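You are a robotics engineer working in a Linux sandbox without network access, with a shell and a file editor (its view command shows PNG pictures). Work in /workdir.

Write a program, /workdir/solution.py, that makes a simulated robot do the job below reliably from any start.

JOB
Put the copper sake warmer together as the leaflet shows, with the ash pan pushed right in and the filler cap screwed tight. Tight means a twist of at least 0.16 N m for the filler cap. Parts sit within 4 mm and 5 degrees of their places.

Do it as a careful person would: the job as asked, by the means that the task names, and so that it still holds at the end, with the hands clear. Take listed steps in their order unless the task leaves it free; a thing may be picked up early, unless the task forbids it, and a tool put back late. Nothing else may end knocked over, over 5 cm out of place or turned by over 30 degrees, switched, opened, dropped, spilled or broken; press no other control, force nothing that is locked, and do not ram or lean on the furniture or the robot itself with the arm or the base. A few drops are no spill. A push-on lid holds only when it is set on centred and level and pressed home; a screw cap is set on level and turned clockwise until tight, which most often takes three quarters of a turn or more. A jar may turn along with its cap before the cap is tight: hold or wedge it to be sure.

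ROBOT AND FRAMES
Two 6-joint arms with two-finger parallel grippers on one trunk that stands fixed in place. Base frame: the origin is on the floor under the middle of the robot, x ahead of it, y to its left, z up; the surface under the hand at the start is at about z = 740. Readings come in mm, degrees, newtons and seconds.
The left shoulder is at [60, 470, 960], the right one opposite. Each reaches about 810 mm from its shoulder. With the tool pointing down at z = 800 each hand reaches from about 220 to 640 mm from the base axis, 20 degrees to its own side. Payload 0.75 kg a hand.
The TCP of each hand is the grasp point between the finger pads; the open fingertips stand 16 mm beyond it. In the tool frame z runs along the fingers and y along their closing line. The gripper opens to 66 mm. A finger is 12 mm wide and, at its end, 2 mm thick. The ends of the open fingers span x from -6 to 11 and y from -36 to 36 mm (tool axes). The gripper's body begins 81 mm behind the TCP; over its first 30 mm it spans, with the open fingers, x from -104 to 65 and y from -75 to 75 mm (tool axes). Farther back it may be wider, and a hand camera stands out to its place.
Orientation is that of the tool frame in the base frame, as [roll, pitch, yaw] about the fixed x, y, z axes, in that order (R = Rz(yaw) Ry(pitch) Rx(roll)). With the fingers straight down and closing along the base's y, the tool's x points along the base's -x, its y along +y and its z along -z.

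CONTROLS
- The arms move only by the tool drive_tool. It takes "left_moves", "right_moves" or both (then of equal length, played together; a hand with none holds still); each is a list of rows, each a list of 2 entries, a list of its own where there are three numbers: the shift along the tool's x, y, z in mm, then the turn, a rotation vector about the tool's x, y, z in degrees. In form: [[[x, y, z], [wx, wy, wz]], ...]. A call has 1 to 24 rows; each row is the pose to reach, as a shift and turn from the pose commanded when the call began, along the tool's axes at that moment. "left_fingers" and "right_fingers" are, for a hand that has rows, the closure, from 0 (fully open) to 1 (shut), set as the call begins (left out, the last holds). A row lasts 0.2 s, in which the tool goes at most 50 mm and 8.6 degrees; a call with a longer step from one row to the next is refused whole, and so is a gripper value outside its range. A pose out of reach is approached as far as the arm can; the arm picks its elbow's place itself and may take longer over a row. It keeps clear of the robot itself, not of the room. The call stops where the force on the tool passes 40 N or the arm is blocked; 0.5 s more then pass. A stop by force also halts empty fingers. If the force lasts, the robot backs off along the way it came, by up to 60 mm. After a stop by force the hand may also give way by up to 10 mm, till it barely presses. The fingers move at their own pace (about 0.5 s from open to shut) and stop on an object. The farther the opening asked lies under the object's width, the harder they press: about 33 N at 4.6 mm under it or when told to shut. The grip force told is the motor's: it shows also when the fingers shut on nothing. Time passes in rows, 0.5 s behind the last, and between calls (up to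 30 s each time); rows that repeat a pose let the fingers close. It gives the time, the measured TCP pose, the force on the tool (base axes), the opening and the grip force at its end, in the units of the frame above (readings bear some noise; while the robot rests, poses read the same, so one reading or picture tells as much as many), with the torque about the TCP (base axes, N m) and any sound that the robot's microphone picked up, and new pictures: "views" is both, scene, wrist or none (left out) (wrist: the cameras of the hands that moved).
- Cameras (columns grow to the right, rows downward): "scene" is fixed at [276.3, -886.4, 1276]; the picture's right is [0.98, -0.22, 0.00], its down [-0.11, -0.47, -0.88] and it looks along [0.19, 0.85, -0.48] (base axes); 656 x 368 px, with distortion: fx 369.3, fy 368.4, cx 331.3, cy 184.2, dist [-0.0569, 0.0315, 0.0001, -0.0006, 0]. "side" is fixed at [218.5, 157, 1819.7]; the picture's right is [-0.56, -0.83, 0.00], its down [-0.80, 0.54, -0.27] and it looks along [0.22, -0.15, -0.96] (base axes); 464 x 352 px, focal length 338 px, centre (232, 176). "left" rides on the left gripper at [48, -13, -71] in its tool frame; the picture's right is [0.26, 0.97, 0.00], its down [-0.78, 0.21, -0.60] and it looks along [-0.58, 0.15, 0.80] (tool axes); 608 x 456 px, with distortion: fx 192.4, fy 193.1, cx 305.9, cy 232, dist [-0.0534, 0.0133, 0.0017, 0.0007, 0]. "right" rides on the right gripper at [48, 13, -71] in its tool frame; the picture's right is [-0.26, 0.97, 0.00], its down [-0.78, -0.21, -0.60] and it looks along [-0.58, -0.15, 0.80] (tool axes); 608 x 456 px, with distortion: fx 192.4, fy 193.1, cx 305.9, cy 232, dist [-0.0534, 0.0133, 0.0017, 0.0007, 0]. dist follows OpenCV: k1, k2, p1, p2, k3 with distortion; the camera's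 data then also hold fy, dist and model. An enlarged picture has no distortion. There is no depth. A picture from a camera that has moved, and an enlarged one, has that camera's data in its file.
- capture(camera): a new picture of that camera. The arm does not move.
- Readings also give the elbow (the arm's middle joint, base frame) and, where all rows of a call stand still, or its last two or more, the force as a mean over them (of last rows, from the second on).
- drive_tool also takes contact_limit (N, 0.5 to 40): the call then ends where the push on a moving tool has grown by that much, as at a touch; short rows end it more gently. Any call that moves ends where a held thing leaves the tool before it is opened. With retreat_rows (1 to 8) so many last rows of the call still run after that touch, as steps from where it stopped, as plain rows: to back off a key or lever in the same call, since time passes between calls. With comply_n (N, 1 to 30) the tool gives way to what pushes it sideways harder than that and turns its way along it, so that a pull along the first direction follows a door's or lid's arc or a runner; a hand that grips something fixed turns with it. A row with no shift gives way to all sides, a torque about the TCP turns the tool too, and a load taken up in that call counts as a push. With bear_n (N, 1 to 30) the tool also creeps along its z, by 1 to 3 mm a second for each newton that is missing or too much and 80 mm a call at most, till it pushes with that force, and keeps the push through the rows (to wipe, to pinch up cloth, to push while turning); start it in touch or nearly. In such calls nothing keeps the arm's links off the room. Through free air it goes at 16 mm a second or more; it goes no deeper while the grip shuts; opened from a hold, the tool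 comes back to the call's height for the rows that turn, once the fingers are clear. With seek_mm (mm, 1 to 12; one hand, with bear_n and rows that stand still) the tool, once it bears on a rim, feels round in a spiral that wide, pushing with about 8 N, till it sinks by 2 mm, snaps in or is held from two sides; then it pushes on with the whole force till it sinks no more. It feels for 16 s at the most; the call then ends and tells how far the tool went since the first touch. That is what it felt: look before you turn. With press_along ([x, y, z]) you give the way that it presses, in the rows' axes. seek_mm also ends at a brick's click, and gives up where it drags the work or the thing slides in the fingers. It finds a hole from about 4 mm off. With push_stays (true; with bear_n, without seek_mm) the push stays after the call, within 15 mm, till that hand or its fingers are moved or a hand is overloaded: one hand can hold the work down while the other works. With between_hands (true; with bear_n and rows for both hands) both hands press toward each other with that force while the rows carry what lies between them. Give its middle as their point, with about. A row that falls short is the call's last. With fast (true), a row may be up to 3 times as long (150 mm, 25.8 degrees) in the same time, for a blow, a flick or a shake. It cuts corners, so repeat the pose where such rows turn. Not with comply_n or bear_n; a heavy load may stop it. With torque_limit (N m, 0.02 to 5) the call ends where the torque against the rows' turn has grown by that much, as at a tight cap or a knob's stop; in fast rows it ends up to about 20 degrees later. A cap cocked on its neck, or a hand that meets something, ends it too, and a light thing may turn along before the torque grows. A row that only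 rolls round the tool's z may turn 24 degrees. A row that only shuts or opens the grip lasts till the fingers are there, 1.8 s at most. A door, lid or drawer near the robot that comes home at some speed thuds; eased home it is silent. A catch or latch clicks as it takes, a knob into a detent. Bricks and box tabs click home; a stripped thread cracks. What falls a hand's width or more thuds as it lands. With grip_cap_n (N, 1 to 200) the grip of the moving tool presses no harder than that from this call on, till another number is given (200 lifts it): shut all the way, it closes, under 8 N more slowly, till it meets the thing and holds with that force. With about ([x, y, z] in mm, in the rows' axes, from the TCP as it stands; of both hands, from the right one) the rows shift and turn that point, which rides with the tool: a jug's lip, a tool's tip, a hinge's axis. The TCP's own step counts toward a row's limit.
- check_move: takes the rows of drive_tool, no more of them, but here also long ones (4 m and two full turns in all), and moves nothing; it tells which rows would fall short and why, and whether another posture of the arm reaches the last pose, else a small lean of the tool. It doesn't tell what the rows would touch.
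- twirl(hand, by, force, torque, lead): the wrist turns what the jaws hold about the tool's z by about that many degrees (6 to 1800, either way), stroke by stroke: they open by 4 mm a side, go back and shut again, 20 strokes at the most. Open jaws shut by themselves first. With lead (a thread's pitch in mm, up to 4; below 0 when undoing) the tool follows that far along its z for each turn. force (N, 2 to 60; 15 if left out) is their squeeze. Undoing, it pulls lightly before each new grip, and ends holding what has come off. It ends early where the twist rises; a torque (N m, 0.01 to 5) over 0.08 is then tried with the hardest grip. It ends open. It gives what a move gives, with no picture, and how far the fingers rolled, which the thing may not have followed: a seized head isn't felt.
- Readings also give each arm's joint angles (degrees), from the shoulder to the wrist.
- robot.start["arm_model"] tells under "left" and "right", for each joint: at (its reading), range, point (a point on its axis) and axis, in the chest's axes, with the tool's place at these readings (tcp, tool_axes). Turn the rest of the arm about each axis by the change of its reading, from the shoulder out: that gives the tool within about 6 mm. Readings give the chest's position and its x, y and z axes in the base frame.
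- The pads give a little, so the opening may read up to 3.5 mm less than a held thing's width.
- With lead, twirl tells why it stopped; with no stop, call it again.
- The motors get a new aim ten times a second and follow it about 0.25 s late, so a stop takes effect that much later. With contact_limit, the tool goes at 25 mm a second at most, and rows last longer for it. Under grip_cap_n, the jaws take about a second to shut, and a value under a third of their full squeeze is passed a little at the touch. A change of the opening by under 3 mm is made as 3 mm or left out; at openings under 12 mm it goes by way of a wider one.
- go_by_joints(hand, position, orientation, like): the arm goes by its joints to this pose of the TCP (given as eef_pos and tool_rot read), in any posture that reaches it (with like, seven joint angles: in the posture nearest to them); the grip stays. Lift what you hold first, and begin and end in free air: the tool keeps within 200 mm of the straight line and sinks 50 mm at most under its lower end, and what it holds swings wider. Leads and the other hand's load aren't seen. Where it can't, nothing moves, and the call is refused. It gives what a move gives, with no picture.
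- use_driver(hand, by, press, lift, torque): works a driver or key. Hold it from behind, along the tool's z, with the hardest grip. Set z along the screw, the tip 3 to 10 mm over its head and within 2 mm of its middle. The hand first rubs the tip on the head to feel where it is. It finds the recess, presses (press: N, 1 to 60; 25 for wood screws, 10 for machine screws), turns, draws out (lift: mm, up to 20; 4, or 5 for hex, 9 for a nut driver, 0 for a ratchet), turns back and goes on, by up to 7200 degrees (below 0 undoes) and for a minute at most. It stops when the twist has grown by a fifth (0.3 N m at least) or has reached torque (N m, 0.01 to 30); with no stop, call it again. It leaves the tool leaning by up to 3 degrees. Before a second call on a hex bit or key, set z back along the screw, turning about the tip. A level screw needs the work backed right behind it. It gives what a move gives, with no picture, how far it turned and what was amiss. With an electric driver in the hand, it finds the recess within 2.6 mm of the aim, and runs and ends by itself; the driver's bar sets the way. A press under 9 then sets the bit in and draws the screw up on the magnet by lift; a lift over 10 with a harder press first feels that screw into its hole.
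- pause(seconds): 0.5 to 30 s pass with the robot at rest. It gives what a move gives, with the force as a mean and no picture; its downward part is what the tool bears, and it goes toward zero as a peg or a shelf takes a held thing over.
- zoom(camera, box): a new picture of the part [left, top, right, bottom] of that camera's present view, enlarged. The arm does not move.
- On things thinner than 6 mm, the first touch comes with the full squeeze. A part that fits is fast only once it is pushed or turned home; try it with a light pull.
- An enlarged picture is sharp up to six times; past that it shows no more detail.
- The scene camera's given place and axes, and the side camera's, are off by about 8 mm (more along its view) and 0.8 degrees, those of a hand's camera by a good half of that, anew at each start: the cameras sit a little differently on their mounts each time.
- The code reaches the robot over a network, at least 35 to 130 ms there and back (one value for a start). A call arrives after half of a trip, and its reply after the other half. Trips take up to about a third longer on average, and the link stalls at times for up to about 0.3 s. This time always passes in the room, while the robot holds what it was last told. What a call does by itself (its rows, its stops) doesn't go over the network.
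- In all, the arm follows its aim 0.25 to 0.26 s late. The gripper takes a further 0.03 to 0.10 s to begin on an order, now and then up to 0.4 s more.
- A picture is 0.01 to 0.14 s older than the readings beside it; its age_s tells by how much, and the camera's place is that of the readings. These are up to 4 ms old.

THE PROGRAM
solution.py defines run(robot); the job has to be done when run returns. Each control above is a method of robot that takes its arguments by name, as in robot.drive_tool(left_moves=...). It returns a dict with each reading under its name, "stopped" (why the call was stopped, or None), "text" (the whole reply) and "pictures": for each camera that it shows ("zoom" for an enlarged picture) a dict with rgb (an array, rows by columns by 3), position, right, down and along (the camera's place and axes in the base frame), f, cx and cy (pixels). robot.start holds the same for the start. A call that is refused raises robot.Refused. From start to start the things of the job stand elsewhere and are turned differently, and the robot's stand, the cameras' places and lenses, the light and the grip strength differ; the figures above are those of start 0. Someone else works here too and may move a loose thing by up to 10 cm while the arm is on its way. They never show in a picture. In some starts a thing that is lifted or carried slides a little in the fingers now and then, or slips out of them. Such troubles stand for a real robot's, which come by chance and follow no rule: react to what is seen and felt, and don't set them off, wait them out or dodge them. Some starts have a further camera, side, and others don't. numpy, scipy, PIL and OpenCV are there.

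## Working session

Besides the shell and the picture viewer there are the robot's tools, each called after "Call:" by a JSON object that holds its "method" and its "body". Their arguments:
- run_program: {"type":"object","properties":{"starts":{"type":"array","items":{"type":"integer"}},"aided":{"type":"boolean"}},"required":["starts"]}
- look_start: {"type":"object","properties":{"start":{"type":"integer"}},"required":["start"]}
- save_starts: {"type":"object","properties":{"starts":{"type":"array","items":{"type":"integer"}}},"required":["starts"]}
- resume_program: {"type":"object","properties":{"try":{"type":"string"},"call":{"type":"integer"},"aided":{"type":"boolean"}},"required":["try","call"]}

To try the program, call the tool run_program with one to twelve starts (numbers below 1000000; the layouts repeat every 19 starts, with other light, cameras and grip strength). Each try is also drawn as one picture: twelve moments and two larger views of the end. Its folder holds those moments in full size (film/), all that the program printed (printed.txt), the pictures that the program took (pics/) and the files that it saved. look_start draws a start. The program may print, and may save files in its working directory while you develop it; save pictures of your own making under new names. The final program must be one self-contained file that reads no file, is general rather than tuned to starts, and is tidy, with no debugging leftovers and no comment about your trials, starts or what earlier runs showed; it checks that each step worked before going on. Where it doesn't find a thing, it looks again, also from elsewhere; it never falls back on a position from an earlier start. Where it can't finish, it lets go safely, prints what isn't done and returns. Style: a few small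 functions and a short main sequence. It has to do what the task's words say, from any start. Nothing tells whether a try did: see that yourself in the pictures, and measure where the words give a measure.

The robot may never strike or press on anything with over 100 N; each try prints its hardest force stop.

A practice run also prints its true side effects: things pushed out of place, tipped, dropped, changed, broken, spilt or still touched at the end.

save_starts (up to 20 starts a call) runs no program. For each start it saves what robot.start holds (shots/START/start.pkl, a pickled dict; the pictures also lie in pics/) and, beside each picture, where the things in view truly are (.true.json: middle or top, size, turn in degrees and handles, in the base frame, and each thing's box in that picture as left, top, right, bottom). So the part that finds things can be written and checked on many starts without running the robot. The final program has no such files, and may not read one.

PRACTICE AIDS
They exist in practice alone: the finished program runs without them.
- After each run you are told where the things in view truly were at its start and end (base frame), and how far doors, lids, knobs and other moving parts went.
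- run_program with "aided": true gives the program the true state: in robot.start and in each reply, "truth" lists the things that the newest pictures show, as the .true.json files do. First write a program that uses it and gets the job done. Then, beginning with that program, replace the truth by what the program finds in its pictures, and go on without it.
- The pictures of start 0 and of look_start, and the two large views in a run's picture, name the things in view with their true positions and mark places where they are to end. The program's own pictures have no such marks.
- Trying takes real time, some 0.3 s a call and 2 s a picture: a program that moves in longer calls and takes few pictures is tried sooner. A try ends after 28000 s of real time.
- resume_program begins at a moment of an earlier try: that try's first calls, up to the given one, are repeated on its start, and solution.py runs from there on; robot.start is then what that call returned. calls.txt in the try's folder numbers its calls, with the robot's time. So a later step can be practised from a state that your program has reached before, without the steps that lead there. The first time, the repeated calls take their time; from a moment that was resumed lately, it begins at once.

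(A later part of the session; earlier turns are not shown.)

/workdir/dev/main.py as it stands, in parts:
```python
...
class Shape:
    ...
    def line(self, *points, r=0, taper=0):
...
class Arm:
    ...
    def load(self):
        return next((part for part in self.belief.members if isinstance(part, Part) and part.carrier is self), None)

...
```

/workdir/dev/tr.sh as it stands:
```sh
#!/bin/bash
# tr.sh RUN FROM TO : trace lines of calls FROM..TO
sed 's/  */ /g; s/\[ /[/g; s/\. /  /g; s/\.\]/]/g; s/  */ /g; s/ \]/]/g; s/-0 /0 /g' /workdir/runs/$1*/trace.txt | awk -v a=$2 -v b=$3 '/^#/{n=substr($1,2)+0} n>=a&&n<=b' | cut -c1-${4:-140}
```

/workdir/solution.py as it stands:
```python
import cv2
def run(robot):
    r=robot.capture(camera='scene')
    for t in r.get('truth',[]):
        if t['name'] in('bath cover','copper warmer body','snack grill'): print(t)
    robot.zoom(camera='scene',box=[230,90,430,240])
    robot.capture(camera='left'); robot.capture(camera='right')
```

View /tmp/plan.png

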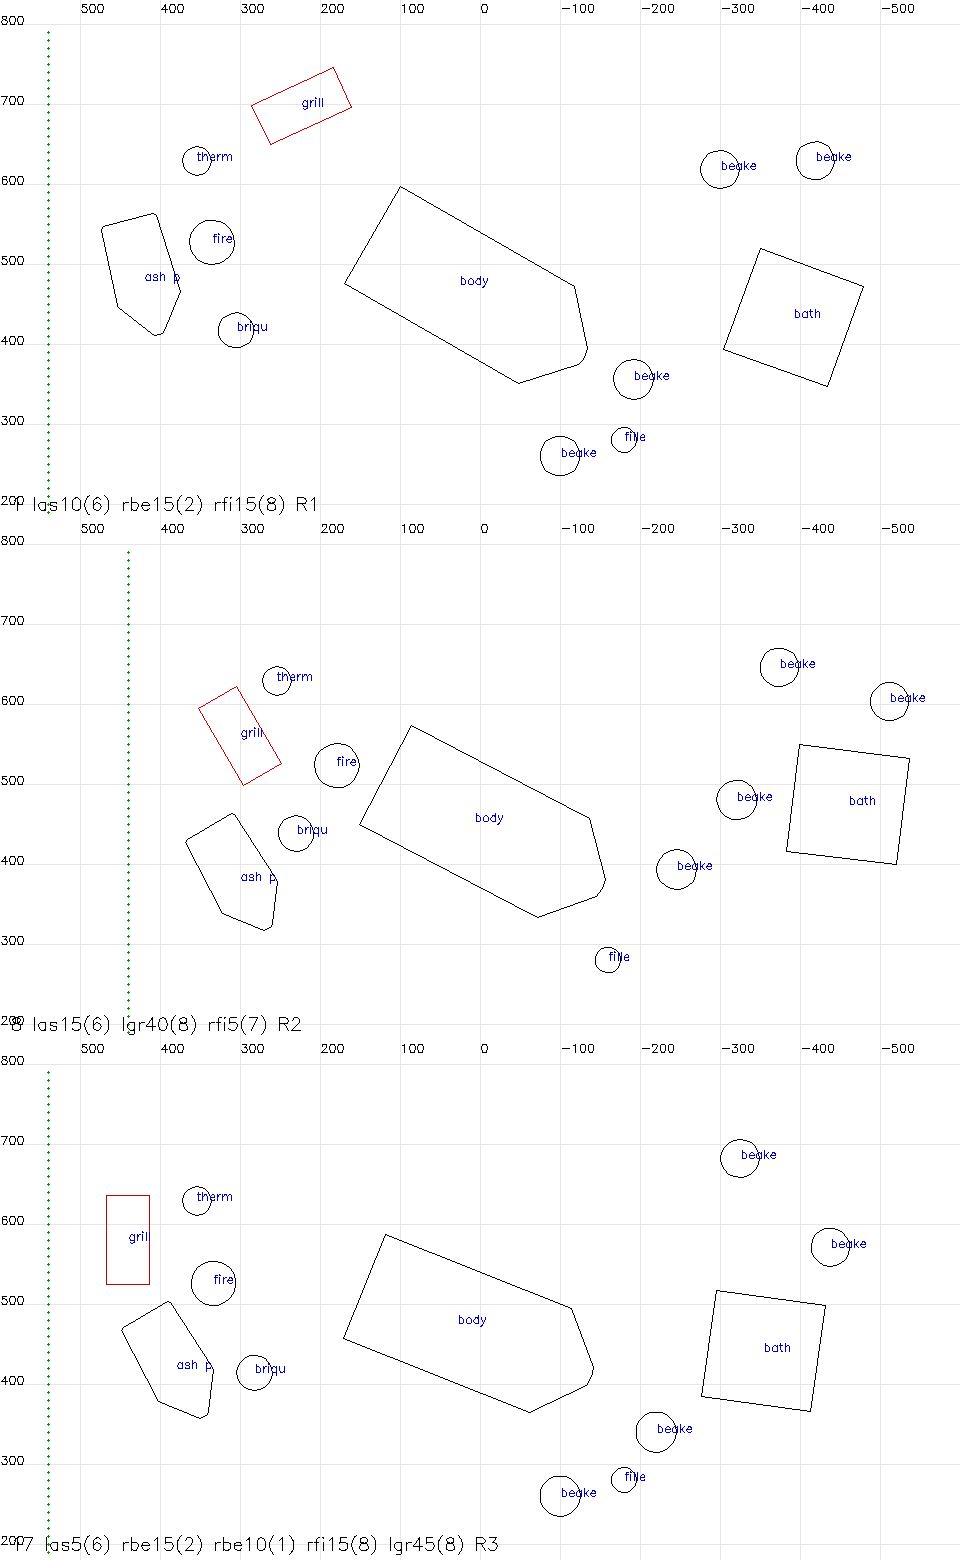

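```bash
cd /workdir && cat dev/sol.sh dev/final.sh dev/sum.sh dev/tc.sh && cat dev/hooks.py
```

```text
#!/bin/bash
# sol.sh CKRUN FIRST LAST TRIES  |  sol.sh - LAST TRIES     (ck_k is saved before step k; 0 survey 1 body 2 pan 3 pot 4 briq 5 grill 6 cover 7,8 beakers 9,10 lids 11 therm 12 cap)
if [ "$1" = "-" ]; then C="go(robot,last=$2,tries=$3)"; else D=$(ls -d /workdir/runs/$1*|head -1); C="go(robot,'$D/ck_$2.pkl',$2,$3,$4)"; grep -h "CHECKPOINT $2\$" $D/trace.txt; fi
printf "import sys; sys.path.insert(0,'/workdir/dev')\nfrom hooks import *\ndef run(robot): $C\n" > /workdir/solution.py
#!/bin/bash
cd /workdir/dev && python3 -c "import build; open('/workdir/solution.py','w').write(build.text())" && python3 -m py_compile /workdir/solution.py && wc -l /workdir/solution.py
#!/bin/bash
# sum.sh RUNPREFIX : short account of each try
for d in /workdir/runs/$1*; do echo "== $(basename $d)"; sed 's/  */ /g; s/\[ /[/g; s/\. /  /g; s/\.\]/]/g; s/  */ /g; s/ \]/]/g; s/-0 /0 /g' $d/trace.txt | awk '
/ LEFT /{sub(/LEFT /,""); printf "%s; ",$0; next}
/SETBACK|GAVE UP|SOUND|Error/{print "\n !! " substr($0,1,170); next}
/STOP|SHORT/{s=$0; sub(/miss.*w[0-9]/,"",s); print "\n  ! " substr(s,1,150)}
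/ line_up /{lu[$3$4]++}
/ mv l .* f[0-9]/{match($0,/ f[0-9]+/); f=substr($0,RSTART+2,RLENGTH-2)+0; if(pan)pf=f}
/slide_in/{pan=1} /DONE the ash pan/{pan=0}
END{printf "\n pan force %s; entries:",pf; for(k in lu) if(lu[k]>1+(k~/beaker/)) printf " %s=%d",k,lu[k]; print ""}'; done
#!/bin/bash
# compact trace
/workdir/dev/tr.sh $1 $2 $3 ${4:-125} | sed 's/ w[0-9.]* *$//; s/ see [lr] / /' | awk '{j=($2=="off"); printf "%s%s", (j?" | ":"\n"), (j? $3" "$5 : $0)}'; echo
"""Logging, overlays and checkpoints for practice runs."""
from dbg import *
import re,rec,os,traceback,copy,sys
LOG=open('trace.txt','w'); CASES=open('cases.pkl','wb'); ST={'S':None,'R':None,'view':None,'drawn':[],'base':0}
def say(*a):
    print('#%d'%(ST['R'].n+ST['base']),*a,file=LOG,flush=True)
def flush():
    v=ST['view']
    if v is not None and ST['drawn']:
        os.makedirs('ov',exist_ok=True)
        im=(255*(v.rgb[:,:,::-1]/255.)**.6).astype(np.uint8)
        for px,col in ST['drawn']:
            for u in px: cv2.circle(im,tuple((u*16).round().astype(int)),40 if col==(255,0,255) else 9,col,-1,cv2.LINE_AA,4)
        cv2.imwrite('ov/%03d.jpg'%v.n,im,[1,92])
    ST['view']=None; ST['drawn']=[]
_view=Arm.view
def view(s,points=None):
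    flush(); v=_view(s,points); v.n=ST['R'].n+ST['base']; ST['view']=v
    o=[a for a in ST['S'].arms if a is not s][0]; P=apply(inv(v.T)@o.world,hand_points(o.opening)); P=P[v.contains(P)]
    if len(P): ST['drawn'].append((v.pixels(P),(255,0,255)))
    return v
Arm.view=view
_match=Scene.match; _compare=Scene.compare
def compare(s,v,t,*a):
    r=_compare(s,v,t,*a); ST['last']=r; ST.setdefault('all',[]).append(r[0]); return r
def record(s,v,t,before,sh,ok,note=''):
    if v is ST['view'] and sh is not None:
        key=lambda x:getattr(x,'name',None) or v.arm.opening
        others=[x for x in s.known()+[v.arm.fingers] if x is not t]
        pickle.dump(dict(n=v.n-ST['base'],name=key(t),prior=before,T=inv(v.arm.camera.world)@t.world,ok=ok,share=sh,cam=v.arm.camera.world,carrier=getattr(t.carrier,'name',None),screens=[(key(x),inv(x.world)@v.arm.camera.world) for x in others]),CASES); CASES.flush()
        T=inv(v.arm.camera.world)@t.world; E=visible(v,t.shape,T,s.screens(v.arm,t))
        ST['drawn'].append((v.pixels(apply(T,E[:,:3])),(0,255,0) if ok else (0,0,255)))
        if not ST.get('quiet') and (t is not v.arm.fingers or sh<.5): say('  see',v.arm.name[0],getattr(t,'name','fingers'),note or '%.2f'%sh,'n%d'%len(E),gap(before,T).round(1) if ok else 'NO')
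def match(s,v,t,*a,**k):
    before=inv(v.arm.camera.world)@t.world; ok=_match(s,v,t,*a,**k); record(s,v,t,before,ST['last'][0],ok); return ok
_rec=Scene.recognise
def recognise(s,v,t,*a,**k):
    before=inv(v.arm.camera.world)@t.world; ST['all']=[]; ok=False
    try: r=_rec(s,v,t,*a,**k); ok=True; return r
    finally:
        sh=[x for x in ST['all'] if x is not None]
        if sh: record(s,v,t,before,max(sh),ok,'/'.join('%.2f'%x for x in sh))
        else: say('  see',v.arm.name[0],t.name,'hidden')
Scene.match=match; Scene.compare=compare; Scene.recognise=recognise
_tour=Scene.tour
def tour(s,*a):
    ST['quiet']=True; r=_tour(s,*a); ST['quiet']=False; return r
Scene.tour=tour
_glide=Arm.glide
def glide(s,goal,speed,force):
    w=s.world; x=_glide(s,goal,speed,force); r=ST['R'].last; m=re.search(r'\(row \d+: ([^;(]*)',r['text'])
    if not ST.get('quiet') or m or x: say('  mv',s.name[0],twist(w,goal)[:3].round(0),'miss',twist(goal,s.world).round(1),'F',np.round(r[s.name+'_wrist_force']),'w%.1f'%s.opening,'' if force is None else 'f%.0f'%norm(force),'STOP '+x[-90:] if x else '','SHORT '+m.group(1) if m else '')
    return x
Arm.glide=glide
_grip=Arm.grip
def grip(s,o,*a,**k):
    _grip(s,o,*a,**k); say('  grip',o,'->',s.opening)
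Arm.grip=grip
def traced(name):
    f=getattr(M,name)
    def g(*a,**k):
        say(name,*[x.name for x in a if hasattr(x,'name')],*['tilt%.0f hd%.0f'%(np.degrees(np.arccos(-x[2,2])),heading(x[:3,1])-90) for x in a if name=='take' and isinstance(x,np.ndarray)]); return f(*a,**k)
    setattr(M,name,g)
for n in ('take','set_aside','carry','leave','line_up','seat','draw_near','recover','slide_in','screw_on'):
    if hasattr(M,n): traced(n)
_short=M.shortfall
def shortfall(*a):
    r=_short(*a); say('  off %.1f short %.1f'%r); return r
M.shortfall=shortfall
def save(S,tag):
    R=S.robot; S.robot=None
    for a in S.arms: a.robot=None
    pickle.dump((S,R.n+ST['base']),open('ck_%s.pkl'%tag,'wb')); S.robot=R
    for a in S.arms: a.robot=R
    say('CHECKPOINT',tag)
def begin(robot,ck=None):
    R=ST['R']=rec.Recorder(robot)
    if ck is None: S=Scene(R)
    else:
        S,ST['base']=pickle.load(open(ck,'rb')); S.robot=R; S.whim=0; S.ends=getattr(S,'ends',[-550,440])
        for a in S.arms: a.robot=R
        F=Scene(rec_fake())
        for a in S.arms:
            a.fingers.shape=finger_shape(a.drawn); a.pressing=getattr(a,'pressing',False); a.wrist=getattr(a,'wrist',0)
            if a.name+'_eef_pos' in robot.start: a.note(robot.start)
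            if not hasattr(a,'mount'):
                st=next(rec.entries(os.path.dirname(ck)+'/log.pkl'))[2]; a.mount=Arm(Fake(st),Belief(),a.name).mount
        for p,q in zip(S.parts,F.parts):
            for k,v in vars(q).items():
                if k not in('belief','carrier','T','span','found','hold','origin') and not isinstance(v,(Thing,Arm)): setattr(p,k,v)
            p.arm=getattr(S,q.arm.name); p.origin=getattr(p,'origin',None)
            if isinstance(p.carrier,Part): p.shape=p.seated
    ST['S']=S; return S
def rec_fake(): return Fake(pickle.load(open('/workdir/shots/0/start.pkl','rb')))
class guard:
    def __enter__(s): return s
    def __exit__(s,t,e,tb):
        flush()
        if t: say(''.join(traceback.format_exception(t,e,tb)[-4:])); print('FAILED',repr(e)[:200])
        return True

_leave=M.leave
def leave(S,part,host,place,*a):
    try: _leave(S,part,host,place,*a)
    finally: say('LEFT',part.name,gap(place,part.T).round(1))
M.leave=leave
_spin=Arm.spin
def spin(s,a,*r,**k):
    x=_spin(s,a,*r,**k); say('  spin %.0f j6 %.1f M %.2f z %.1f w%.1f'%(a,s.wrist,x[s.name+'_wrist_torque'][2],s.reading[2,3],s.opening),(x['stopped'] or '')[:50]); return x
Arm.spin=spin
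_call=Arm.call
def call(s,*a,**k):
    r=_call(s,*a,**k)
    for l in r['text'].split('\n'):
        if 'sound' in l or 'heard' in l: say('SOUND',l)
    return r
Arm.call=call
_recover=M.recover
def recover(S,e):
    say('SETBACK',e); print('#%d'%(ST['R'].n+ST['base']),e); _recover(S,e)
M.recover=recover
def go(robot,ck=None,first=0,last=99,tries=2):
    """ck_k is saved before step k; step 0 is the survey"""
    S=begin(robot,ck)
    with guard():
        for k,(name,step) in enumerate(M.steps(S)):
            if not first<=k<=last: continue
            e=M.persist(S,step,tries)
            if e: say('GAVE UP',name,e); print('GAVE UP',name,'#%d'%(ST['R'].n+ST['base']),e); break
            say('DONE',name); save(S,str(k+1))
        M.persist(S,partial(M.withdraw,S),2)
```

```bash
cd /workdir && cat > /tmp/ne.py <<'EOF'
import pickle,numpy as np,cv2
ims=[]
for n in (0,1,8,17):
    st=pickle.load(open('/workdir/shots/%d/start.pkl'%n,'rb'))
    cam='side' if 'side' in st['pictures'] else 'scene'
    p=st['pictures'][cam]
    x,y=np.meshgrid(np.arange(900,-50,-2.),np.arange(800,-900,-2.),indexing='ij')
    P=np.stack([x,y,0*x+740],-1)-np.array(p['position'])
    R=np.array([p['right'],p['down'],p['along']])
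    Q=P@R.T
    u=Q[...,0]/Q[...,2]*p['f']+p['cx']; v=Q[...,1]/Q[...,2]*p['f']+p['cy']
    im=cv2.remap(p['rgb'][:,:,::-1].copy(),u.astype(np.float32),v.astype(np.float32),cv2.INTER_LINEAR)
    for xx in (150,200,250): cv2.line(im,(0,(900-xx)//2),(60,(900-xx)//2),(0,0,255)); cv2.line(im,(400,(900-xx)//2),(420,(900-xx)//2),(0,0,255)); cv2.putText(im,str(xx),(62,(900-xx)//2+4),0,.4,(0,0,255))
    cv2.putText(im,'%d %s'%(n,cam),(10,20),0,.6,(0,255,255))
    ims.append(im)
cv2.imwrite('/tmp/ne.png',np.vstack([np.hstack(ims[:2]),np.hstack(ims[2:])]))
EOF
python3 /tmp/ne.py
```

```text
(no output)
```

View /tmp/ne.png

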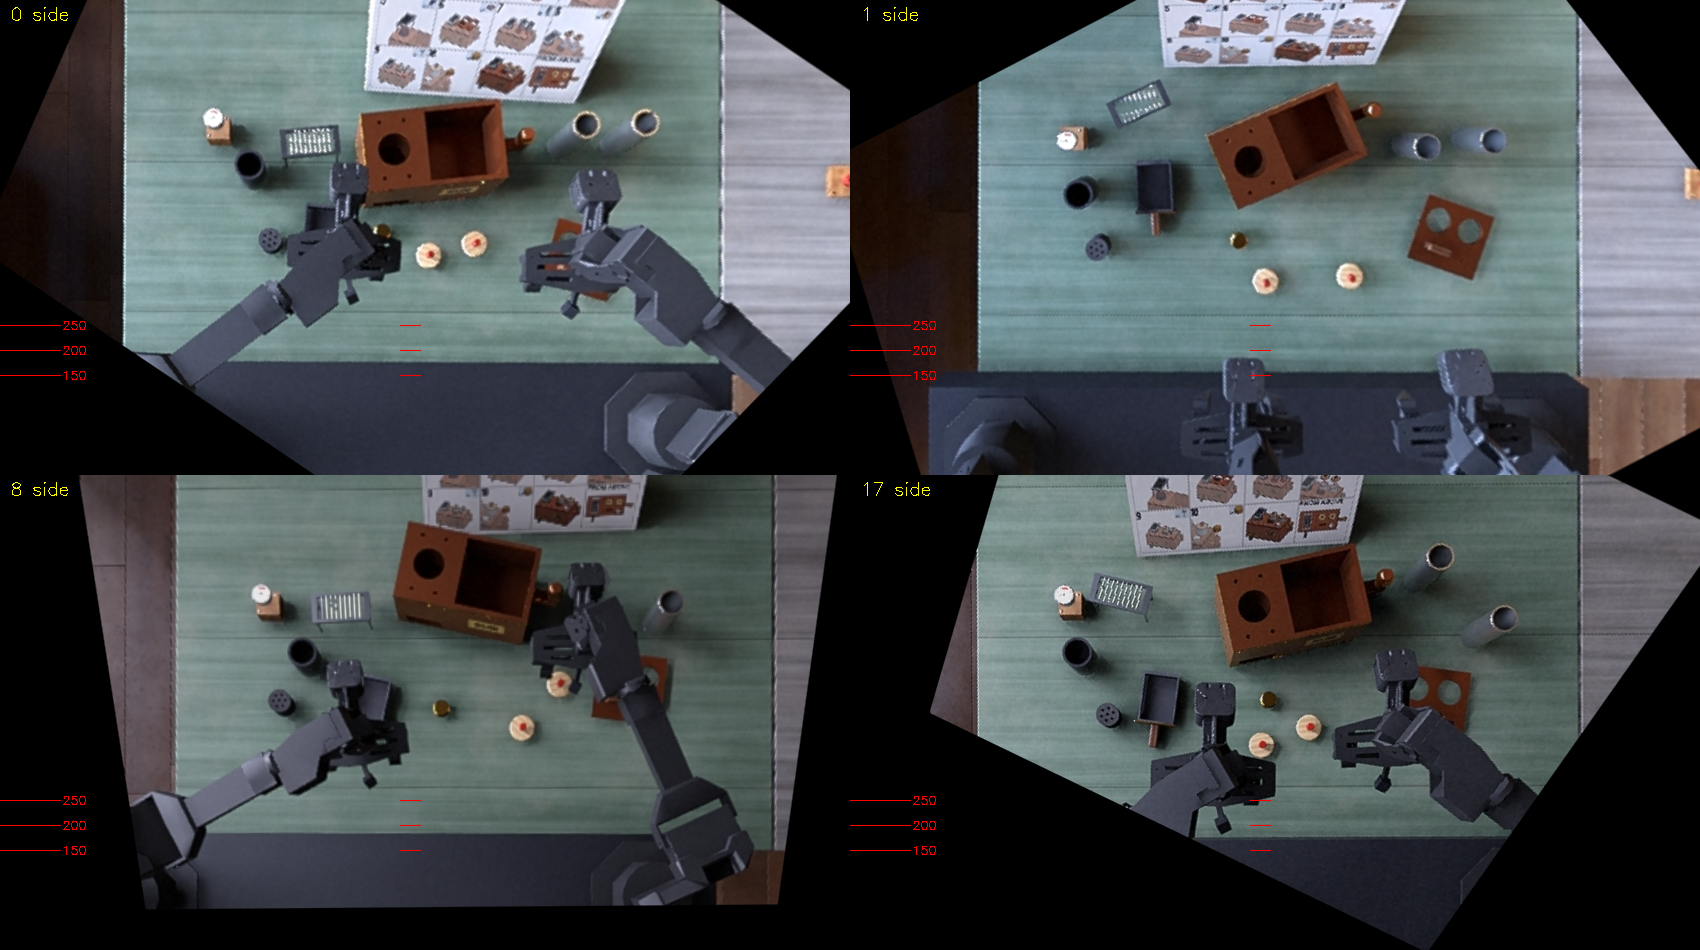

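```bash
cd /workdir && dev/sol.sh - 99 5 && cat solution.py
```

```text
import sys; sys.path.insert(0,'/workdir/dev')
from hooks import *
def run(robot): go(robot,last=99,tries=5)
```

Call:
{"method": "run_program", "body": {"starts": [39,46,51,55,40,41,42,43]}}

```text
start 39: the program ran to its end; ended at 883 s after 602 calls; force stops 0; side effects: none; picture: runs/053_start39/film.png
truly, at the start (base frame, mm): copper warmer body middle [631.0, -73.0, 809.0], turned -67.0 degrees; ash pan middle [512.0, 196.0, 755.0], turned -87.0 degrees; iron fire pot middle [527.0, 335.0, 778.0], turned -92.0 degrees; charcoal briquette middle [417.0, 305.0, 763.0], turned -114.0 degrees; snack grill middle [697.0, 223.0, 772.0], turned 25.0 degrees; bath cover middle [434.0, -391.0, 757.0], turned -110.0 degrees; tin beaker middle [618.0, -300.0, 798.0], turned -73.0 degrees; beaker lid middle [346.0, -24.0, 754.0], turned -118.0 degrees; tin beaker middle [630.0, -419.0, 798.0], turned -114.0 degrees; beaker lid middle [356.0, -192.0, 754.0], turned -91.0 degrees; sake thermometer middle [629.0, 354.0, 786.0], turned -90.0 degrees; filler cap middle [427.0, 29.0, 749.0], turned -97.0 degrees
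truly, at the end (base frame, mm): copper warmer body middle [463.0, 15.0, 809.0], turned -120.0 degrees; ash pan middle [475.0, 124.0, 768.0], turned -120.0 degrees; iron fire pot middle [514.0, 101.0, 844.0], turned -123.0 degrees; charcoal briquette middle [515.0, 101.0, 875.0], turned -115.0 degrees; snack grill middle [514.0, 101.0, 882.0], turned 60.0 degrees; bath cover middle [450.0, -7.0, 876.0], turned -120.0 degrees; tin beaker middle [487.0, 9.0, 842.0], turned -43.0 degrees; beaker lid middle [454.0, -46.0, 907.0], turned -147.0 degrees; tin beaker middle [454.0, -46.0, 842.0], turned -70.0 degrees; beaker lid middle [487.0, 10.0, 907.0], turned -151.0 degrees; sake thermometer middle [401.0, -19.0, 841.0], turned -120.0 degrees; filler cap middle [393.0, -103.0, 876.0], turned -74.0 degrees

start 46: the program ran to its end; ended at 952 s after 602 calls; force stops 0; side effects: none; picture: runs/053_start46/film.png
truly, at the start (base frame, mm): copper warmer body middle [648.0, -162.0, 809.0], turned -102.0 degrees; ash pan middle [421.0, 64.0, 755.0], turned -102.0 degrees; iron fire pot middle [523.0, 179.0, 778.0], turned -110.0 degrees; charcoal briquette middle [438.0, 230.0, 763.0], turned -87.0 degrees; snack grill middle [613.0, 108.0, 772.0], turned 4.0 degrees; bath cover middle [474.0, -460.0, 757.0], turned -97.0 degrees; tin beaker middle [646.0, -374.0, 798.0], turned -118.0 degrees; beaker lid middle [393.0, -246.0, 754.0], turned -125.0 degrees; tin beaker middle [603.0, -512.0, 798.0], turned -99.0 degrees; beaker lid middle [480.0, -321.0, 754.0], turned -70.0 degrees; sake thermometer middle [629.0, 254.0, 786.0], turned -90.0 degrees; filler cap middle [431.0, -84.0, 749.0], turned -53.0 degrees
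truly, at the end (base frame, mm): copper warmer body middle [451.0, -9.0, 809.0], turned -119.0 degrees; ash pan middle [461.0, 100.0, 768.0], turned -119.0 degrees; iron fire pot middle [500.0, 78.0, 844.0], turned -60.0 degrees; charcoal briquette middle [499.0, 78.0, 875.0], turned -102.0 degrees; snack grill middle [500.0, 78.0, 882.0], turned 61.0 degrees; bath cover middle [439.0, -29.0, 876.0], turned -119.0 degrees; tin beaker middle [613.0, -269.0, 764.0], turned -163.0 degrees; beaker lid middle [393.0, -246.0, 754.0], turned -125.0 degrees; tin beaker middle [603.0, -512.0, 798.0], turned -99.0 degrees; beaker lid middle [480.0, -321.0, 754.0], turned -70.0 degrees; sake thermometer middle [629.0, 254.0, 786.0], turned -90.0 degrees; filler cap middle [285.0, -158.0, 749.0], turned -42.0 degrees
#62 the hand does not get to the grill
#436 the beaker is not where it was
#474 the beaker is not to be found
#515 the beaker is not to be found
#559 the beaker is not to be found
GAVE UP a beaker #601 the beaker is not to be found

start 51: the program ran to its end; ended at 982 s after 646 calls; force stops 0; side effects: none; picture: runs/053_start51/film.png
truly, at the start (base frame, mm): copper warmer body middle [600.0, 62.0, 809.0], turned -99.0 degrees; ash pan middle [407.0, 211.0, 755.0], turned -106.0 degrees; iron fire pot middle [551.0, 380.0, 778.0], turned -80.0 degrees; charcoal briquette middle [458.0, 393.0, 763.0], turned -109.0 degrees; snack grill middle [671.0, 320.0, 772.0], turned 5.0 degrees; bath cover middle [391.0, -273.0, 757.0], turned -107.0 degrees; tin beaker middle [529.0, -249.0, 798.0], turned -103.0 degrees; beaker lid middle [371.0, 26.0, 754.0], turned -91.0 degrees; tin beaker middle [675.0, -197.0, 798.0], turned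 -88.0 degrees; beaker lid middle [372.0, -61.0, 754.0], turned -97.0 degrees; sake thermometer middle [629.0, 454.0, 786.0], turned -90.0 degrees; filler cap middle [429.0, 102.0, 749.0], turned -89.0 degrees
truly, at the end (base frame, mm): copper warmer body middle [459.0, -7.0, 809.0], turned -108.0 degrees; ash pan middle [447.0, 101.0, 768.0], turned -107.0 degrees; iron fire pot middle [489.0, 87.0, 844.0], turned -113.0 degrees; charcoal briquette middle [489.0, 86.0, 875.0], turned -141.0 degrees; snack grill middle [489.0, 88.0, 882.0], turned -108.0 degrees; bath cover middle [452.0, -31.0, 876.0], turned -108.0 degrees; tin beaker middle [486.0, -6.0, 842.0], turned -91.0 degrees; beaker lid middle [463.0, -71.0, 907.0], turned -143.0 degrees; tin beaker middle [464.0, -71.0, 842.0], turned -74.0 degrees; beaker lid middle [486.0, -6.0, 907.0], turned -98.0 degrees; sake thermometer middle [406.0, -55.0, 841.0], turned -110.0 degrees; filler cap middle [418.0, -138.0, 876.0], turned -50.0 degrees
#32 the ash pan is not where it was

start 55: the program ran to its end; ended at 1005 s after 725 calls; force stops 0; side effects: none; picture: runs/053_start55/film.png
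truly, at the start (base frame, mm): copper warmer body middle [613.0, -89.0, 809.0], turned -78.0 degrees; ash pan middle [426.0, 189.0, 755.0], turned -98.0 degrees; iron fire pot middle [526.0, 333.0, 778.0], turned -80.0 degrees; charcoal briquette middle [414.0, 282.0, 763.0], turned -73.0 degrees; snack grill middle [639.0, 253.0, 772.0], turned -14.0 degrees; bath cover middle [441.0, -354.0, 757.0], turned -98.0 degrees; tin beaker middle [682.0, -325.0, 798.0], turned -71.0 degrees; beaker lid middle [357.0, -17.0, 754.0], turned -75.0 degrees; tin beaker middle [571.0, -438.0, 798.0], turned -58.0 degrees; beaker lid middle [392.0, -111.0, 754.0], turned -81.0 degrees; sake thermometer middle [629.0, 354.0, 786.0], turned -90.0 degrees; filler cap middle [446.0, -30.0, 749.0], turned -109.0 degrees
truly, at the end (base frame, mm): copper warmer body middle [466.0, -25.0, 809.0], turned -115.0 degrees; ash pan middle [468.0, 84.0, 768.0], turned -115.0 degrees; iron fire pot middle [510.0, 64.0, 844.0], turned -110.0 degrees; charcoal briquette middle [511.0, 64.0, 875.0], turned -80.0 degrees; snack grill middle [508.0, 64.0, 882.0], turned -115.0 degrees; bath cover middle [457.0, -47.0, 876.0], turned -115.0 degrees; tin beaker middle [463.0, -86.0, 842.0], turned -35.0 degrees; beaker lid middle [492.0, -27.0, 907.0], turned -86.0 degrees; tin beaker middle [492.0, -27.0, 842.0], turned -8.0 degrees; beaker lid middle [463.0, -87.0, 907.0], turned -86.0 degrees; sake thermometer middle [408.0, -64.0, 841.0], turned -118.0 degrees; filler cap middle [407.0, -150.0, 876.0], turned -66.0 degrees
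#191 the ash pan is not where it was

start 40: the program ran to its end; ended at 1011 s after 687 calls; force stops 0; side effects: none; picture: runs/053_start40/film.png
truly, at the start (base frame, mm): copper warmer body middle [563.0, -55.0, 809.0], turned -94.0 degrees; ash pan middle [530.0, 188.0, 755.0], turned -90.0 degrees; iron fire pot middle [527.0, 316.0, 778.0], turned -110.0 degrees; charcoal briquette middle [328.0, 192.0, 763.0], turned -103.0 degrees; snack grill middle [739.0, 223.0, 772.0], turned 12.0 degrees; bath cover middle [452.0, -389.0, 757.0], turned -75.0 degrees; tin beaker middle [588.0, -270.0, 798.0], turned -110.0 degrees; beaker lid middle [352.0, -30.0, 754.0], turned -88.0 degrees; tin beaker middle [632.0, -370.0, 798.0], turned -112.0 degrees; beaker lid middle [346.0, -107.0, 754.0], turned -79.0 degrees; sake thermometer middle [629.0, 354.0, 786.0], turned -90.0 degrees; filler cap middle [413.0, -46.0, 749.0], turned -99.0 degrees
truly, at the end (base frame, mm): copper warmer body middle [460.0, -37.0, 809.0], turned -117.0 degrees; ash pan middle [465.0, 73.0, 768.0], turned -117.0 degrees; iron fire pot middle [506.0, 51.0, 844.0], turned -139.0 degrees; charcoal briquette middle [507.0, 51.0, 875.0], turned -99.0 degrees; snack grill middle [506.0, 52.0, 882.0], turned -117.0 degrees; bath cover middle [450.0, -58.0, 876.0], turned -117.0 degrees; tin beaker middle [486.0, -39.0, 842.0], turned -78.0 degrees; beaker lid middle [456.0, -97.0, 907.0], turned -114.0 degrees; tin beaker middle [456.0, -97.0, 842.0], turned -80.0 degrees; beaker lid middle [487.0, -38.0, 907.0], turned -121.0 degrees; sake thermometer middle [401.0, -74.0, 841.0], turned -121.0 degrees; filler cap middle [397.0, -159.0, 876.0], turned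 -97.0 degrees
#119 the filler cap is not where it was
#561 the beaker lid does not sit in its place

start 41: the program ran to its end; ended at 926 s after 622 calls; force stops 0; side effects: none; picture: runs/053_start41/film.png
truly, at the start (base frame, mm): copper warmer body middle [656.0, 55.0, 809.0], turned -95.0 degrees; ash pan middle [390.0, 239.0, 755.0], turned -87.0 degrees; iron fire pot middle [529.0, 416.0, 778.0], turned -115.0 degrees; charcoal briquette middle [459.0, 324.0, 763.0], turned -98.0 degrees; snack grill middle [702.0, 308.0, 772.0], turned 10.0 degrees; bath cover middle [470.0, -297.0, 757.0], turned -125.0 degrees; tin beaker middle [617.0, -195.0, 798.0], turned -96.0 degrees; beaker lid middle [352.0, 74.0, 754.0], turned -106.0 degrees; tin beaker middle [616.0, -316.0, 798.0], turned -83.0 degrees; beaker lid middle [373.0, -79.0, 754.0], turned -53.0 degrees; sake thermometer middle [629.0, 454.0, 786.0], turned -90.0 degrees; filler cap middle [468.0, 67.0, 749.0], turned -66.0 degrees
truly, at the end (base frame, mm): copper warmer body middle [473.0, 0.0, 809.0], turned -110.0 degrees; ash pan middle [464.0, 108.0, 768.0], turned -110.0 degrees; iron fire pot middle [506.0, 95.0, 844.0], turned -149.0 degrees; charcoal briquette middle [505.0, 95.0, 875.0], turned -118.0 degrees; snack grill middle [507.0, 93.0, 882.0], turned -110.0 degrees; bath cover middle [465.0, -23.0, 876.0], turned -110.0 degrees; tin beaker middle [499.0, 1.0, 842.0], turned -87.0 degrees; beaker lid middle [476.0, -61.0, 907.0], turned -125.0 degrees; tin beaker middle [476.0, -62.0, 842.0], turned -60.0 degrees; beaker lid middle [499.0, 1.0, 907.0], turned -120.0 degrees; sake thermometer middle [419.0, -45.0, 841.0], turned -111.0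 degrees; filler cap middle [427.0, -130.0, 876.0], turned -11.0 degrees

start 42: the program ran to its end; ended at 891 s after 593 calls; force stops 0; side effects: none; picture: runs/053_start42/film.png
truly, at the start (base frame, mm): copper warmer body middle [585.0, -84.0, 809.0], turned -96.0 degrees; ash pan middle [399.0, 166.0, 755.0], turned -66.0 degrees; iron fire pot middle [551.0, 287.0, 778.0], turned -85.0 degrees; charcoal briquette middle [395.0, 285.0, 763.0], turned -81.0 degrees; snack grill middle [715.0, 158.0, 772.0], turned 28.0 degrees; bath cover middle [446.0, -384.0, 757.0], turned -60.0 degrees; tin beaker middle [628.0, -295.0, 798.0], turned -101.0 degrees; beaker lid middle [399.0, -130.0, 754.0], turned -91.0 degrees; tin beaker middle [604.0, -397.0, 798.0], turned -63.0 degrees; beaker lid middle [434.0, -221.0, 754.0], turned -117.0 degrees; sake thermometer middle [629.0, 354.0, 786.0], turned -90.0 degrees; filler cap middle [406.0, -72.0, 749.0], turned -90.0 degrees
truly, at the end (base frame, mm): copper warmer body middle [464.0, 10.0, 809.0], turned -118.0 degrees; ash pan middle [471.0, 118.0, 768.0], turned -118.0 degrees; iron fire pot middle [510.0, 98.0, 844.0], turned -113.0 degrees; charcoal briquette middle [509.0, 97.0, 875.0], turned -94.0 degrees; snack grill middle [511.0, 98.0, 882.0], turned 62.0 degrees; bath cover middle [453.0, -12.0, 876.0], turned -117.0 degrees; tin beaker middle [458.0, -51.0, 842.0], turned -67.0 degrees; beaker lid middle [459.0, -52.0, 907.0], turned -89.0 degrees; tin beaker middle [488.0, 5.0, 842.0], turned -18.0 degrees; beaker lid middle [488.0, 6.0, 907.0], turned -145.0 degrees; sake thermometer middle [404.0, -28.0, 841.0], turned -120.0 degrees; filler cap middle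 [400.0, -112.0, 876.0], turned 16.0 degrees
#32 the ash pan is not where it was

start 43: the program ran to its end; ended at 885 s after 598 calls; force stops 0; side effects: none; picture: runs/053_start43/film.png
truly, at the start (base frame, mm): copper warmer body middle [621.0, 45.0, 809.0], turned -67.0 degrees; ash pan middle [397.0, 182.0, 755.0], turned -94.0 degrees; iron fire pot middle [551.0, 448.0, 778.0], turned -78.0 degrees; charcoal briquette middle [541.0, 353.0, 763.0], turned -130.0 degrees; snack grill middle [648.0, 306.0, 772.0], turned 7.0 degrees; bath cover middle [392.0, -263.0, 757.0], turned -102.0 degrees; tin beaker middle [547.0, -174.0, 798.0], turned -61.0 degrees; beaker lid middle [420.0, -56.0, 754.0], turned -82.0 degrees; tin beaker middle [553.0, -326.0, 798.0], turned -54.0 degrees; beaker lid middle [421.0, -131.0, 754.0], turned -101.0 degrees; sake thermometer middle [629.0, 454.0, 786.0], turned -90.0 degrees; filler cap middle [394.0, 67.0, 749.0], turned -69.0 degrees
truly, at the end (base frame, mm): copper warmer body middle [466.0, -14.0, 809.0], turned -120.0 degrees; ash pan middle [477.0, 94.0, 768.0], turned -120.0 degrees; iron fire pot middle [515.0, 71.0, 844.0], turned -121.0 degrees; charcoal briquette middle [516.0, 70.0, 875.0], turned -165.0 degrees; snack grill middle [516.0, 71.0, 882.0], turned 60.0 degrees; bath cover middle [453.0, -35.0, 876.0], turned -120.0 degrees; tin beaker middle [491.0, -17.0, 842.0], turned -49.0 degrees; beaker lid middle [491.0, -17.0, 907.0], turned -88.0 degrees; tin beaker middle [457.0, -76.0, 842.0], turned -24.0 degrees; beaker lid middle [457.0, -75.0, 907.0], turned -129.0 degrees; sake thermometer middle [403.0, -47.0, 841.0], turned -121.0 degrees; filler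 cap middle [396.0, -133.0, 876.0], turned -80.0 degrees
#59 the beaker is not where it was
```

```bash
cd /workdir && dev/tc.sh 053_start46 420 445 150; dev/tc.sh 053_start46 50 66 150; dev/sum.sh 053 | cut -c1-220 | grep -E "==|!|pan force" | head -50
```

```text
#420 mv r [1 -1 -3] miss [-1.2 0.8 3.6 0 0.2 -0.1] F [12 14 1] w13.6 f1 
#420 leave bath cover body
#421 mv r [0 0 0] miss [-0.1 -0.1 0.2 -0.1 -0.1 -0] F [5 5 -6]
#422 grip 34 -> 33.6
#423 mv r [-5 -8 44] miss [0.7 1.5 5 0.2 -0.3 -0] F [2 3 -6]
#424 body 0.81 n34 [0.6 -1 0.2 0 0 0.1]
#424 bath cover 0.83 n240 [-0.7 -0.4 0 0.1 0.1 -0] | 0.8 0.3
#424 LEFT bath cover [-0.6 -0.4 0.1 0.1 0.1 -0]
#424 DONE the bath cover
#424 CHECKPOINT 7
#424 seat beaker bath cover
#424 take right beaker tilt30 hd15
#425 grip 62 -> 61.6
#426 mv r [0 0 37] miss [0.4 -0.6 -3.6 -0.1 0 -0.1] F [-7 -10 -5]
#427 mv r [208 -374 4] miss [-0.8 -1.1 -2.2 1.4 0.4 0.1] F [-13 -2 -2]
#428 mv r [1 1 -59] miss [-0.4 1.4 0.1 -0.2 0.2 -0.1] F [1 0 5]
#429 beaker 0.66 n232 [-0.7 1.6 -0.5 0.2 0.1 -0]
#430 mv r [0 -1 -40] miss [-0.2 2.7 0.5 0.2 -0.1 0.1] F [1 0 4]
#431 beaker 0.81 n189 [-0.7 0.2 0.5 0 0 -0]
#432 mv r [14 1 -26] miss [0.6 -0.1 0.1 0.1 0.4 0] F [-12 -2 3]
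#433 grip 0 -> 46.0
#434 mv r [0 0 60] miss [-2.3 0.4 -4 0 0.2 0.1] F [3 0 -8]
#435 beaker 0.69 n212 [2.3 -0.1 0.5 0.3 -0.4 0]
#435 carry beaker
#436 mv r [0 0 138] miss [-0.1 0.2 -68.6 0.3 -0.6 -0.1] F [-6 0 -2] w0.0 STOP w 4 (right hand): the held thing left the tool; the commanded pose is no
#436 SETBACK the beaker is not where it was
#436 recover

#50 grip 66 -> 66.0
#51 mv l [0 0 186] miss [-0.2 0.1 -0.8 -0.2 -0.1 -0.1] F [2 -2 -6]
#52 mv l [133 -71 0] miss [1 2.2 -4.4 0.1 1 0.2] F [-8 5 -0]
#53 mv l [132 -73 5] miss [1.2 -2.4 1 0.2 0 -0.2] F [-6 2 1]
#54 mv l [7 -3 -130] miss [-2.2 -0.7 -4.8 0.4 0.4 -0.2] F [1 0 4]
#55 grill 0.82 n262 [-0.9 2.3 1 0.3 0.1 -0]
#56 mv l [2 1 -35] miss [1.4 -3.3 4.9 -0.3 -0.6 -0] F [3 -1 3]
#57 grill 0.90 n231 [0.2 0.3 0.4 0 0 0]
#58 mv l [0 3 -5] miss [1.3 1.4 0.9 -0.1 -0.2 -0.2] F [-12 3 2]
#59 grill 0.92 n251 [0 0.1 0.2 0 0 -0]
#60 mv l [1 -19 -18] miss [-1.6 1.3 0.2 -0.1 0.2 -0.2] F [-17 7 4]
#61 mv l [2 -1 -0] miss [1.7 -0.1 -0.8 0.1 0.2 0.4] F [-15 6 4]
#62 mv l [-2 0 1] miss [-2.1 1 -8.2 0.6 0.3 -0.1] F [27 -10 -7]
#62 SETBACK the hand does not get to the grill
#62 recover
#63 mv l [0 0 0] miss [1.8 -0.8 3.3 -0.2 -0.3 -0] F [-3 0 -4]
#64 grip 66 -> 66.0
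#65 mv l [-1 25 35] miss [1.4 -0.6 1.3 -0.1 0.3 0] F [23 -7 -6]
#66 mv l [-9 5 155] miss [-0.4 2 -12.9 0.5 0.8 0] F [-2 0 -4]
== 053_start39
 pan force 8; entries: fillercap=3 firepot=2
== 053_start40
 !! #119 SETBACK the filler cap is not where it was
 !! #561 SETBACK the beaker lid does not sit in its place
 pan force 12; entries: ashpan=2 beakerlid=3
== 053_start41
 pan force 9; entries: beakerbath=3
== 053_start42
 !! #32 SETBACK the ash pan is not where it was
 pan force 7; entries:
== 053_start43
  ! #59 mv r [0 0 60] .0 STOP w 7 (right hand): the held thing left the tool; the commanded pose is now the measured one 
 !! #59 SETBACK the beaker is not where it was
 pan force 10; entries: briquettefire=2
== 053_start46
 !! #62 SETBACK the hand does not get to the grill
  ! #119 mv r [-98 82 -0] .0 f10 STOP ed in row 10 (right hand): the arm was blocked; the commanded pose is now the measured one 
  ! #121 mv r [-93 82 1] .0 f10 STOP ed in row 10 (right hand): the arm was blocked; the commanded pose is now the measured one 
  ! #436 mv r [0 0 138] .0 STOP w 4 (right hand): the held thing left the tool; the commanded pose is now the measured one 
 !! #436 SETBACK the beaker is not where it was
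 !! #474 SETBACK the beaker is not to be found
 !! #515 SETBACK the beaker is not to be found
 !! #559 SETBACK the beaker is not to be found
 !! #601 GAVE UP a beaker the beaker is not to be found
 pan force 11; entries: firepot=2
== 053_start51
 !! #32 SETBACK the ash pan is not where it was
  ! #137 mv l [-76 -24 -1] .8 f10 STOP ped in row 10 (left hand): the arm was blocked; the commanded pose is now the measured one 
  ! #138 mv l [-108 -49 -2] .0 f10 STOP ped in row 10 (left hand): the arm was blocked; the commanded pose is now the measured one 
 pan force 6; entries: ashpan=2
== 053_start55
  ! #191 mv l [0 0 60] .0 STOP ow 7 (left hand): the held thing left the tool; the commanded pose is now the measured one 
 !! #191 SETBACK the ash pan is not where it was
 pan force 6; entries: beakerbath=7
```

```bash
cd /workdir && for f in runs/0[45]*/trace.txt; do awk -v d=$(basename $(dirname $f)) '/ take /{t=$0; tn=$1} /held thing left/{s=$0; sub(/ F .*/,"",s); print d, "|", t, "|", s; w=1} /GAVE UP/{if(w)print "    ->", $0}' $f; done | sed 's/  */ /g' | cut -c1-170; ls runs | wc -l; ls runs | awk -F_ '{print $1}' | uniq -c | tail -12
```

```text
042_start13 | #367 take right bath cover tilt15 hd-180 | #377 mv r [ 0. 0. 60.] miss [ -0.4 0.6 -10. 0.5 -0. 0.2]
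042_start13 | #586 take right filler cap tilt0 hd-15 | #595 mv r [ 0. 0. 60.] miss [ 0.2 0.7 -8.7 -0.2 0.1 -0. ]
044_start16 | #169 take left ash pan tilt20 hd90 | #182 mv l [ 0. 0. 60.] miss [ 1.2 0.2 -2.9 0.2 -0.3 0.1]
 -> #393 GAVE UP the grill the left arm does not get through
044_start20 | #125 take left ash pan tilt20 hd90 | #136 mv l [ 0. 0. 60.] miss [-0.3 1.8 -0.4 0.1 -0.6 0.5]
047_start21 | #733 take right beaker tilt30 hd15 | #745 mv r [ 0. 0. 60.] miss [-1.8 -0.4 -2.9 -0. -0. 0.1]
047_start22 | #254 take left fire pot tilt20 hd0 | #264 mv l [ 0. 0. 60.] miss [ 1.7 0.2 1.5 -0.1 -0.3 0.5]
050_start26 | #135 take right bath cover tilt5 hd-180 | #152 mv r [ 0. 0. -134.] miss [ 2.4 1.4 1.4 0.1 -0.3 0. ]
051_start30 | #28 take left ash pan tilt10 hd90 | #42 mv l [ 1. -3. -132.] miss [-0.7 1.2 13.2 0.5 0.3 -0.1]
051_start38 | #131 take right filler cap tilt25 hd45 | #141 mv r [ 0. 0. 60.] miss [ 0.4 -0.1 -0.7 -0. -0.1 -0.3]
053_start43 | #50 take right beaker tilt15 hd30 | #59 mv r [ 0. 0. 60.] miss [ 0.9 0.7 -4.4 -0.1 0.1 0.1]
053_start46 | #424 take right beaker tilt30 hd15 | #436 mv r [ 0. 0. 138.] miss [ -0.1 0.2 -68.6 0.3 -0.6 -0.1]
 -> #601 GAVE UP a beaker the beaker is not to be found
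053_start55 | #180 take left ash pan tilt25 hd90 | #191 mv l [ 0. 0. 60.] miss [ 1.1 0.9 -1.9 0.1 -0.6 0.5]
98
      3 042
      1 043
      6 044
      1 045
      1 046
      6 047
      1 048
      1 049
      6 050
     10 051
      1 052
      8 053
```

```bash
cd /workdir && ls runs/053_start46 runs/053_start46/ov | tr '\n' ' ' | cut -c1-1500; cat dev/mont.py
```

```text
runs/053_start46: calls.txt cases.pkl ck_1.pkl ck_2.pkl ck_3.pkl ck_4.pkl ck_5.pkl ck_6.pkl ck_7.pkl film film.png log.pkl ov pics printed.txt solution.py trace.txt  runs/053_start46/ov: 003.jpg 005.jpg 007.jpg 009.jpg 011.jpg 013.jpg 017.jpg 019.jpg 021.jpg 023.jpg 025.jpg 027.jpg 032.jpg 034.jpg 040.jpg 044.jpg 049.jpg 055.jpg 057.jpg 059.jpg 068.jpg 072.jpg 074.jpg 078.jpg 083.jpg 088.jpg 094.jpg 096.jpg 100.jpg 104.jpg 109.jpg 114.jpg 116.jpg 127.jpg 133.jpg 135.jpg 141.jpg 145.jpg 150.jpg 157.jpg 159.jpg 171.jpg 178.jpg 180.jpg 192.jpg 196.jpg 198.jpg 200.jpg 206.jpg 214.jpg 216.jpg 217.jpg 219.jpg 220.jpg 222.jpg 223.jpg 225.jpg 230.jpg 232.jpg 239.jpg 240.jpg 242.jpg 243.jpg 245.jpg 246.jpg 248.jpg 249.jpg 251.jpg 252.jpg 254.jpg 255.jpg 257.jpg 258.jpg 260.jpg 261.jpg 263.jpg 264.jpg 266.jpg 267.jpg 269.jpg 270.jpg 274.jpg 285.jpg 287.jpg 292.jpg 295.jpg 296.jpg 298.jpg 300.jpg 302.jpg 304.jpg 306.jpg 308.jpg 310.jpg 312.jpg 314.jpg 316.jpg 318.jpg 321.jpg 323.jpg 325.jpg 327.jpg 329.jpg 334.jpg 339.jpg 341.jpg 346.jpg 349.jpg 350.jpg 352.jpg 354.jpg 356.jpg 358.jpg 360.jpg 362.jpg 367.jpg 372.jpg 374.jpg 378.jpg 382.jpg 383.jpg 385.jpg 387.jpg 389.jpg 394.jpg 400.jpg 402.jpg 406.jpg 410.jpg 411.jpg 413.jpg 415.jpg 419.jpg 424.jpg 429.jpg 431.jpg 435.jpg 438.jpg 440.jpg 442.jpg 444.jpg 446.jpg 448.jpg 450.jpg 452.jpg 454.jpg 458.jpg 460.jpg 462.jpg 464.jpg 466.jpg 468.jpg 470.jpg 472.jpg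 474.jpg 476.jpg 479.jpg 481.jpg 483.jpg 485.jpg 487.jpg 489.jpg 491.jpg 493.jpg 4
import cv2,numpy as np,sys
def mont(ims,out,cols=3,size=(608,456),names=None):
    r=[]
    for k,i in enumerate(ims):
        s=min(size[0]/i.shape[1],size[1]/i.shape[0]); i=cv2.resize(i,None,fx=s,fy=s,interpolation=cv2.INTER_AREA if s<1 else cv2.INTER_CUBIC)
        c=np.zeros((size[1],size[0],3),np.uint8); i=i[:size[1],:size[0]]; c[:i.shape[0],:i.shape[1]]=i
        if names is not None: cv2.putText(c,str(names[k]),(4,16),0,0.55,(0,255,255),1,cv2.LINE_AA)
        r.append(c)
    while len(r)%cols: r.append(r[0]*0)
    cv2.imwrite(out,np.vstack([np.hstack(r[i:i+cols]) for i in range(0,len(r),cols)]))
if __name__=='__main__':
    mont([cv2.imread(f) for f in sys.argv[3:]],sys.argv[1],int(sys.argv[2]),names=[f.split('/')[-1] for f in sys.argv[3:]])
```

```bash
cd /workdir/runs/053_start46/ov && python3 /workdir/dev/mont.py /tmp/m.png 3 435.jpg 438.jpg 440.jpg 442.jpg 444.jpg 446.jpg
```

```text
(no output)
```

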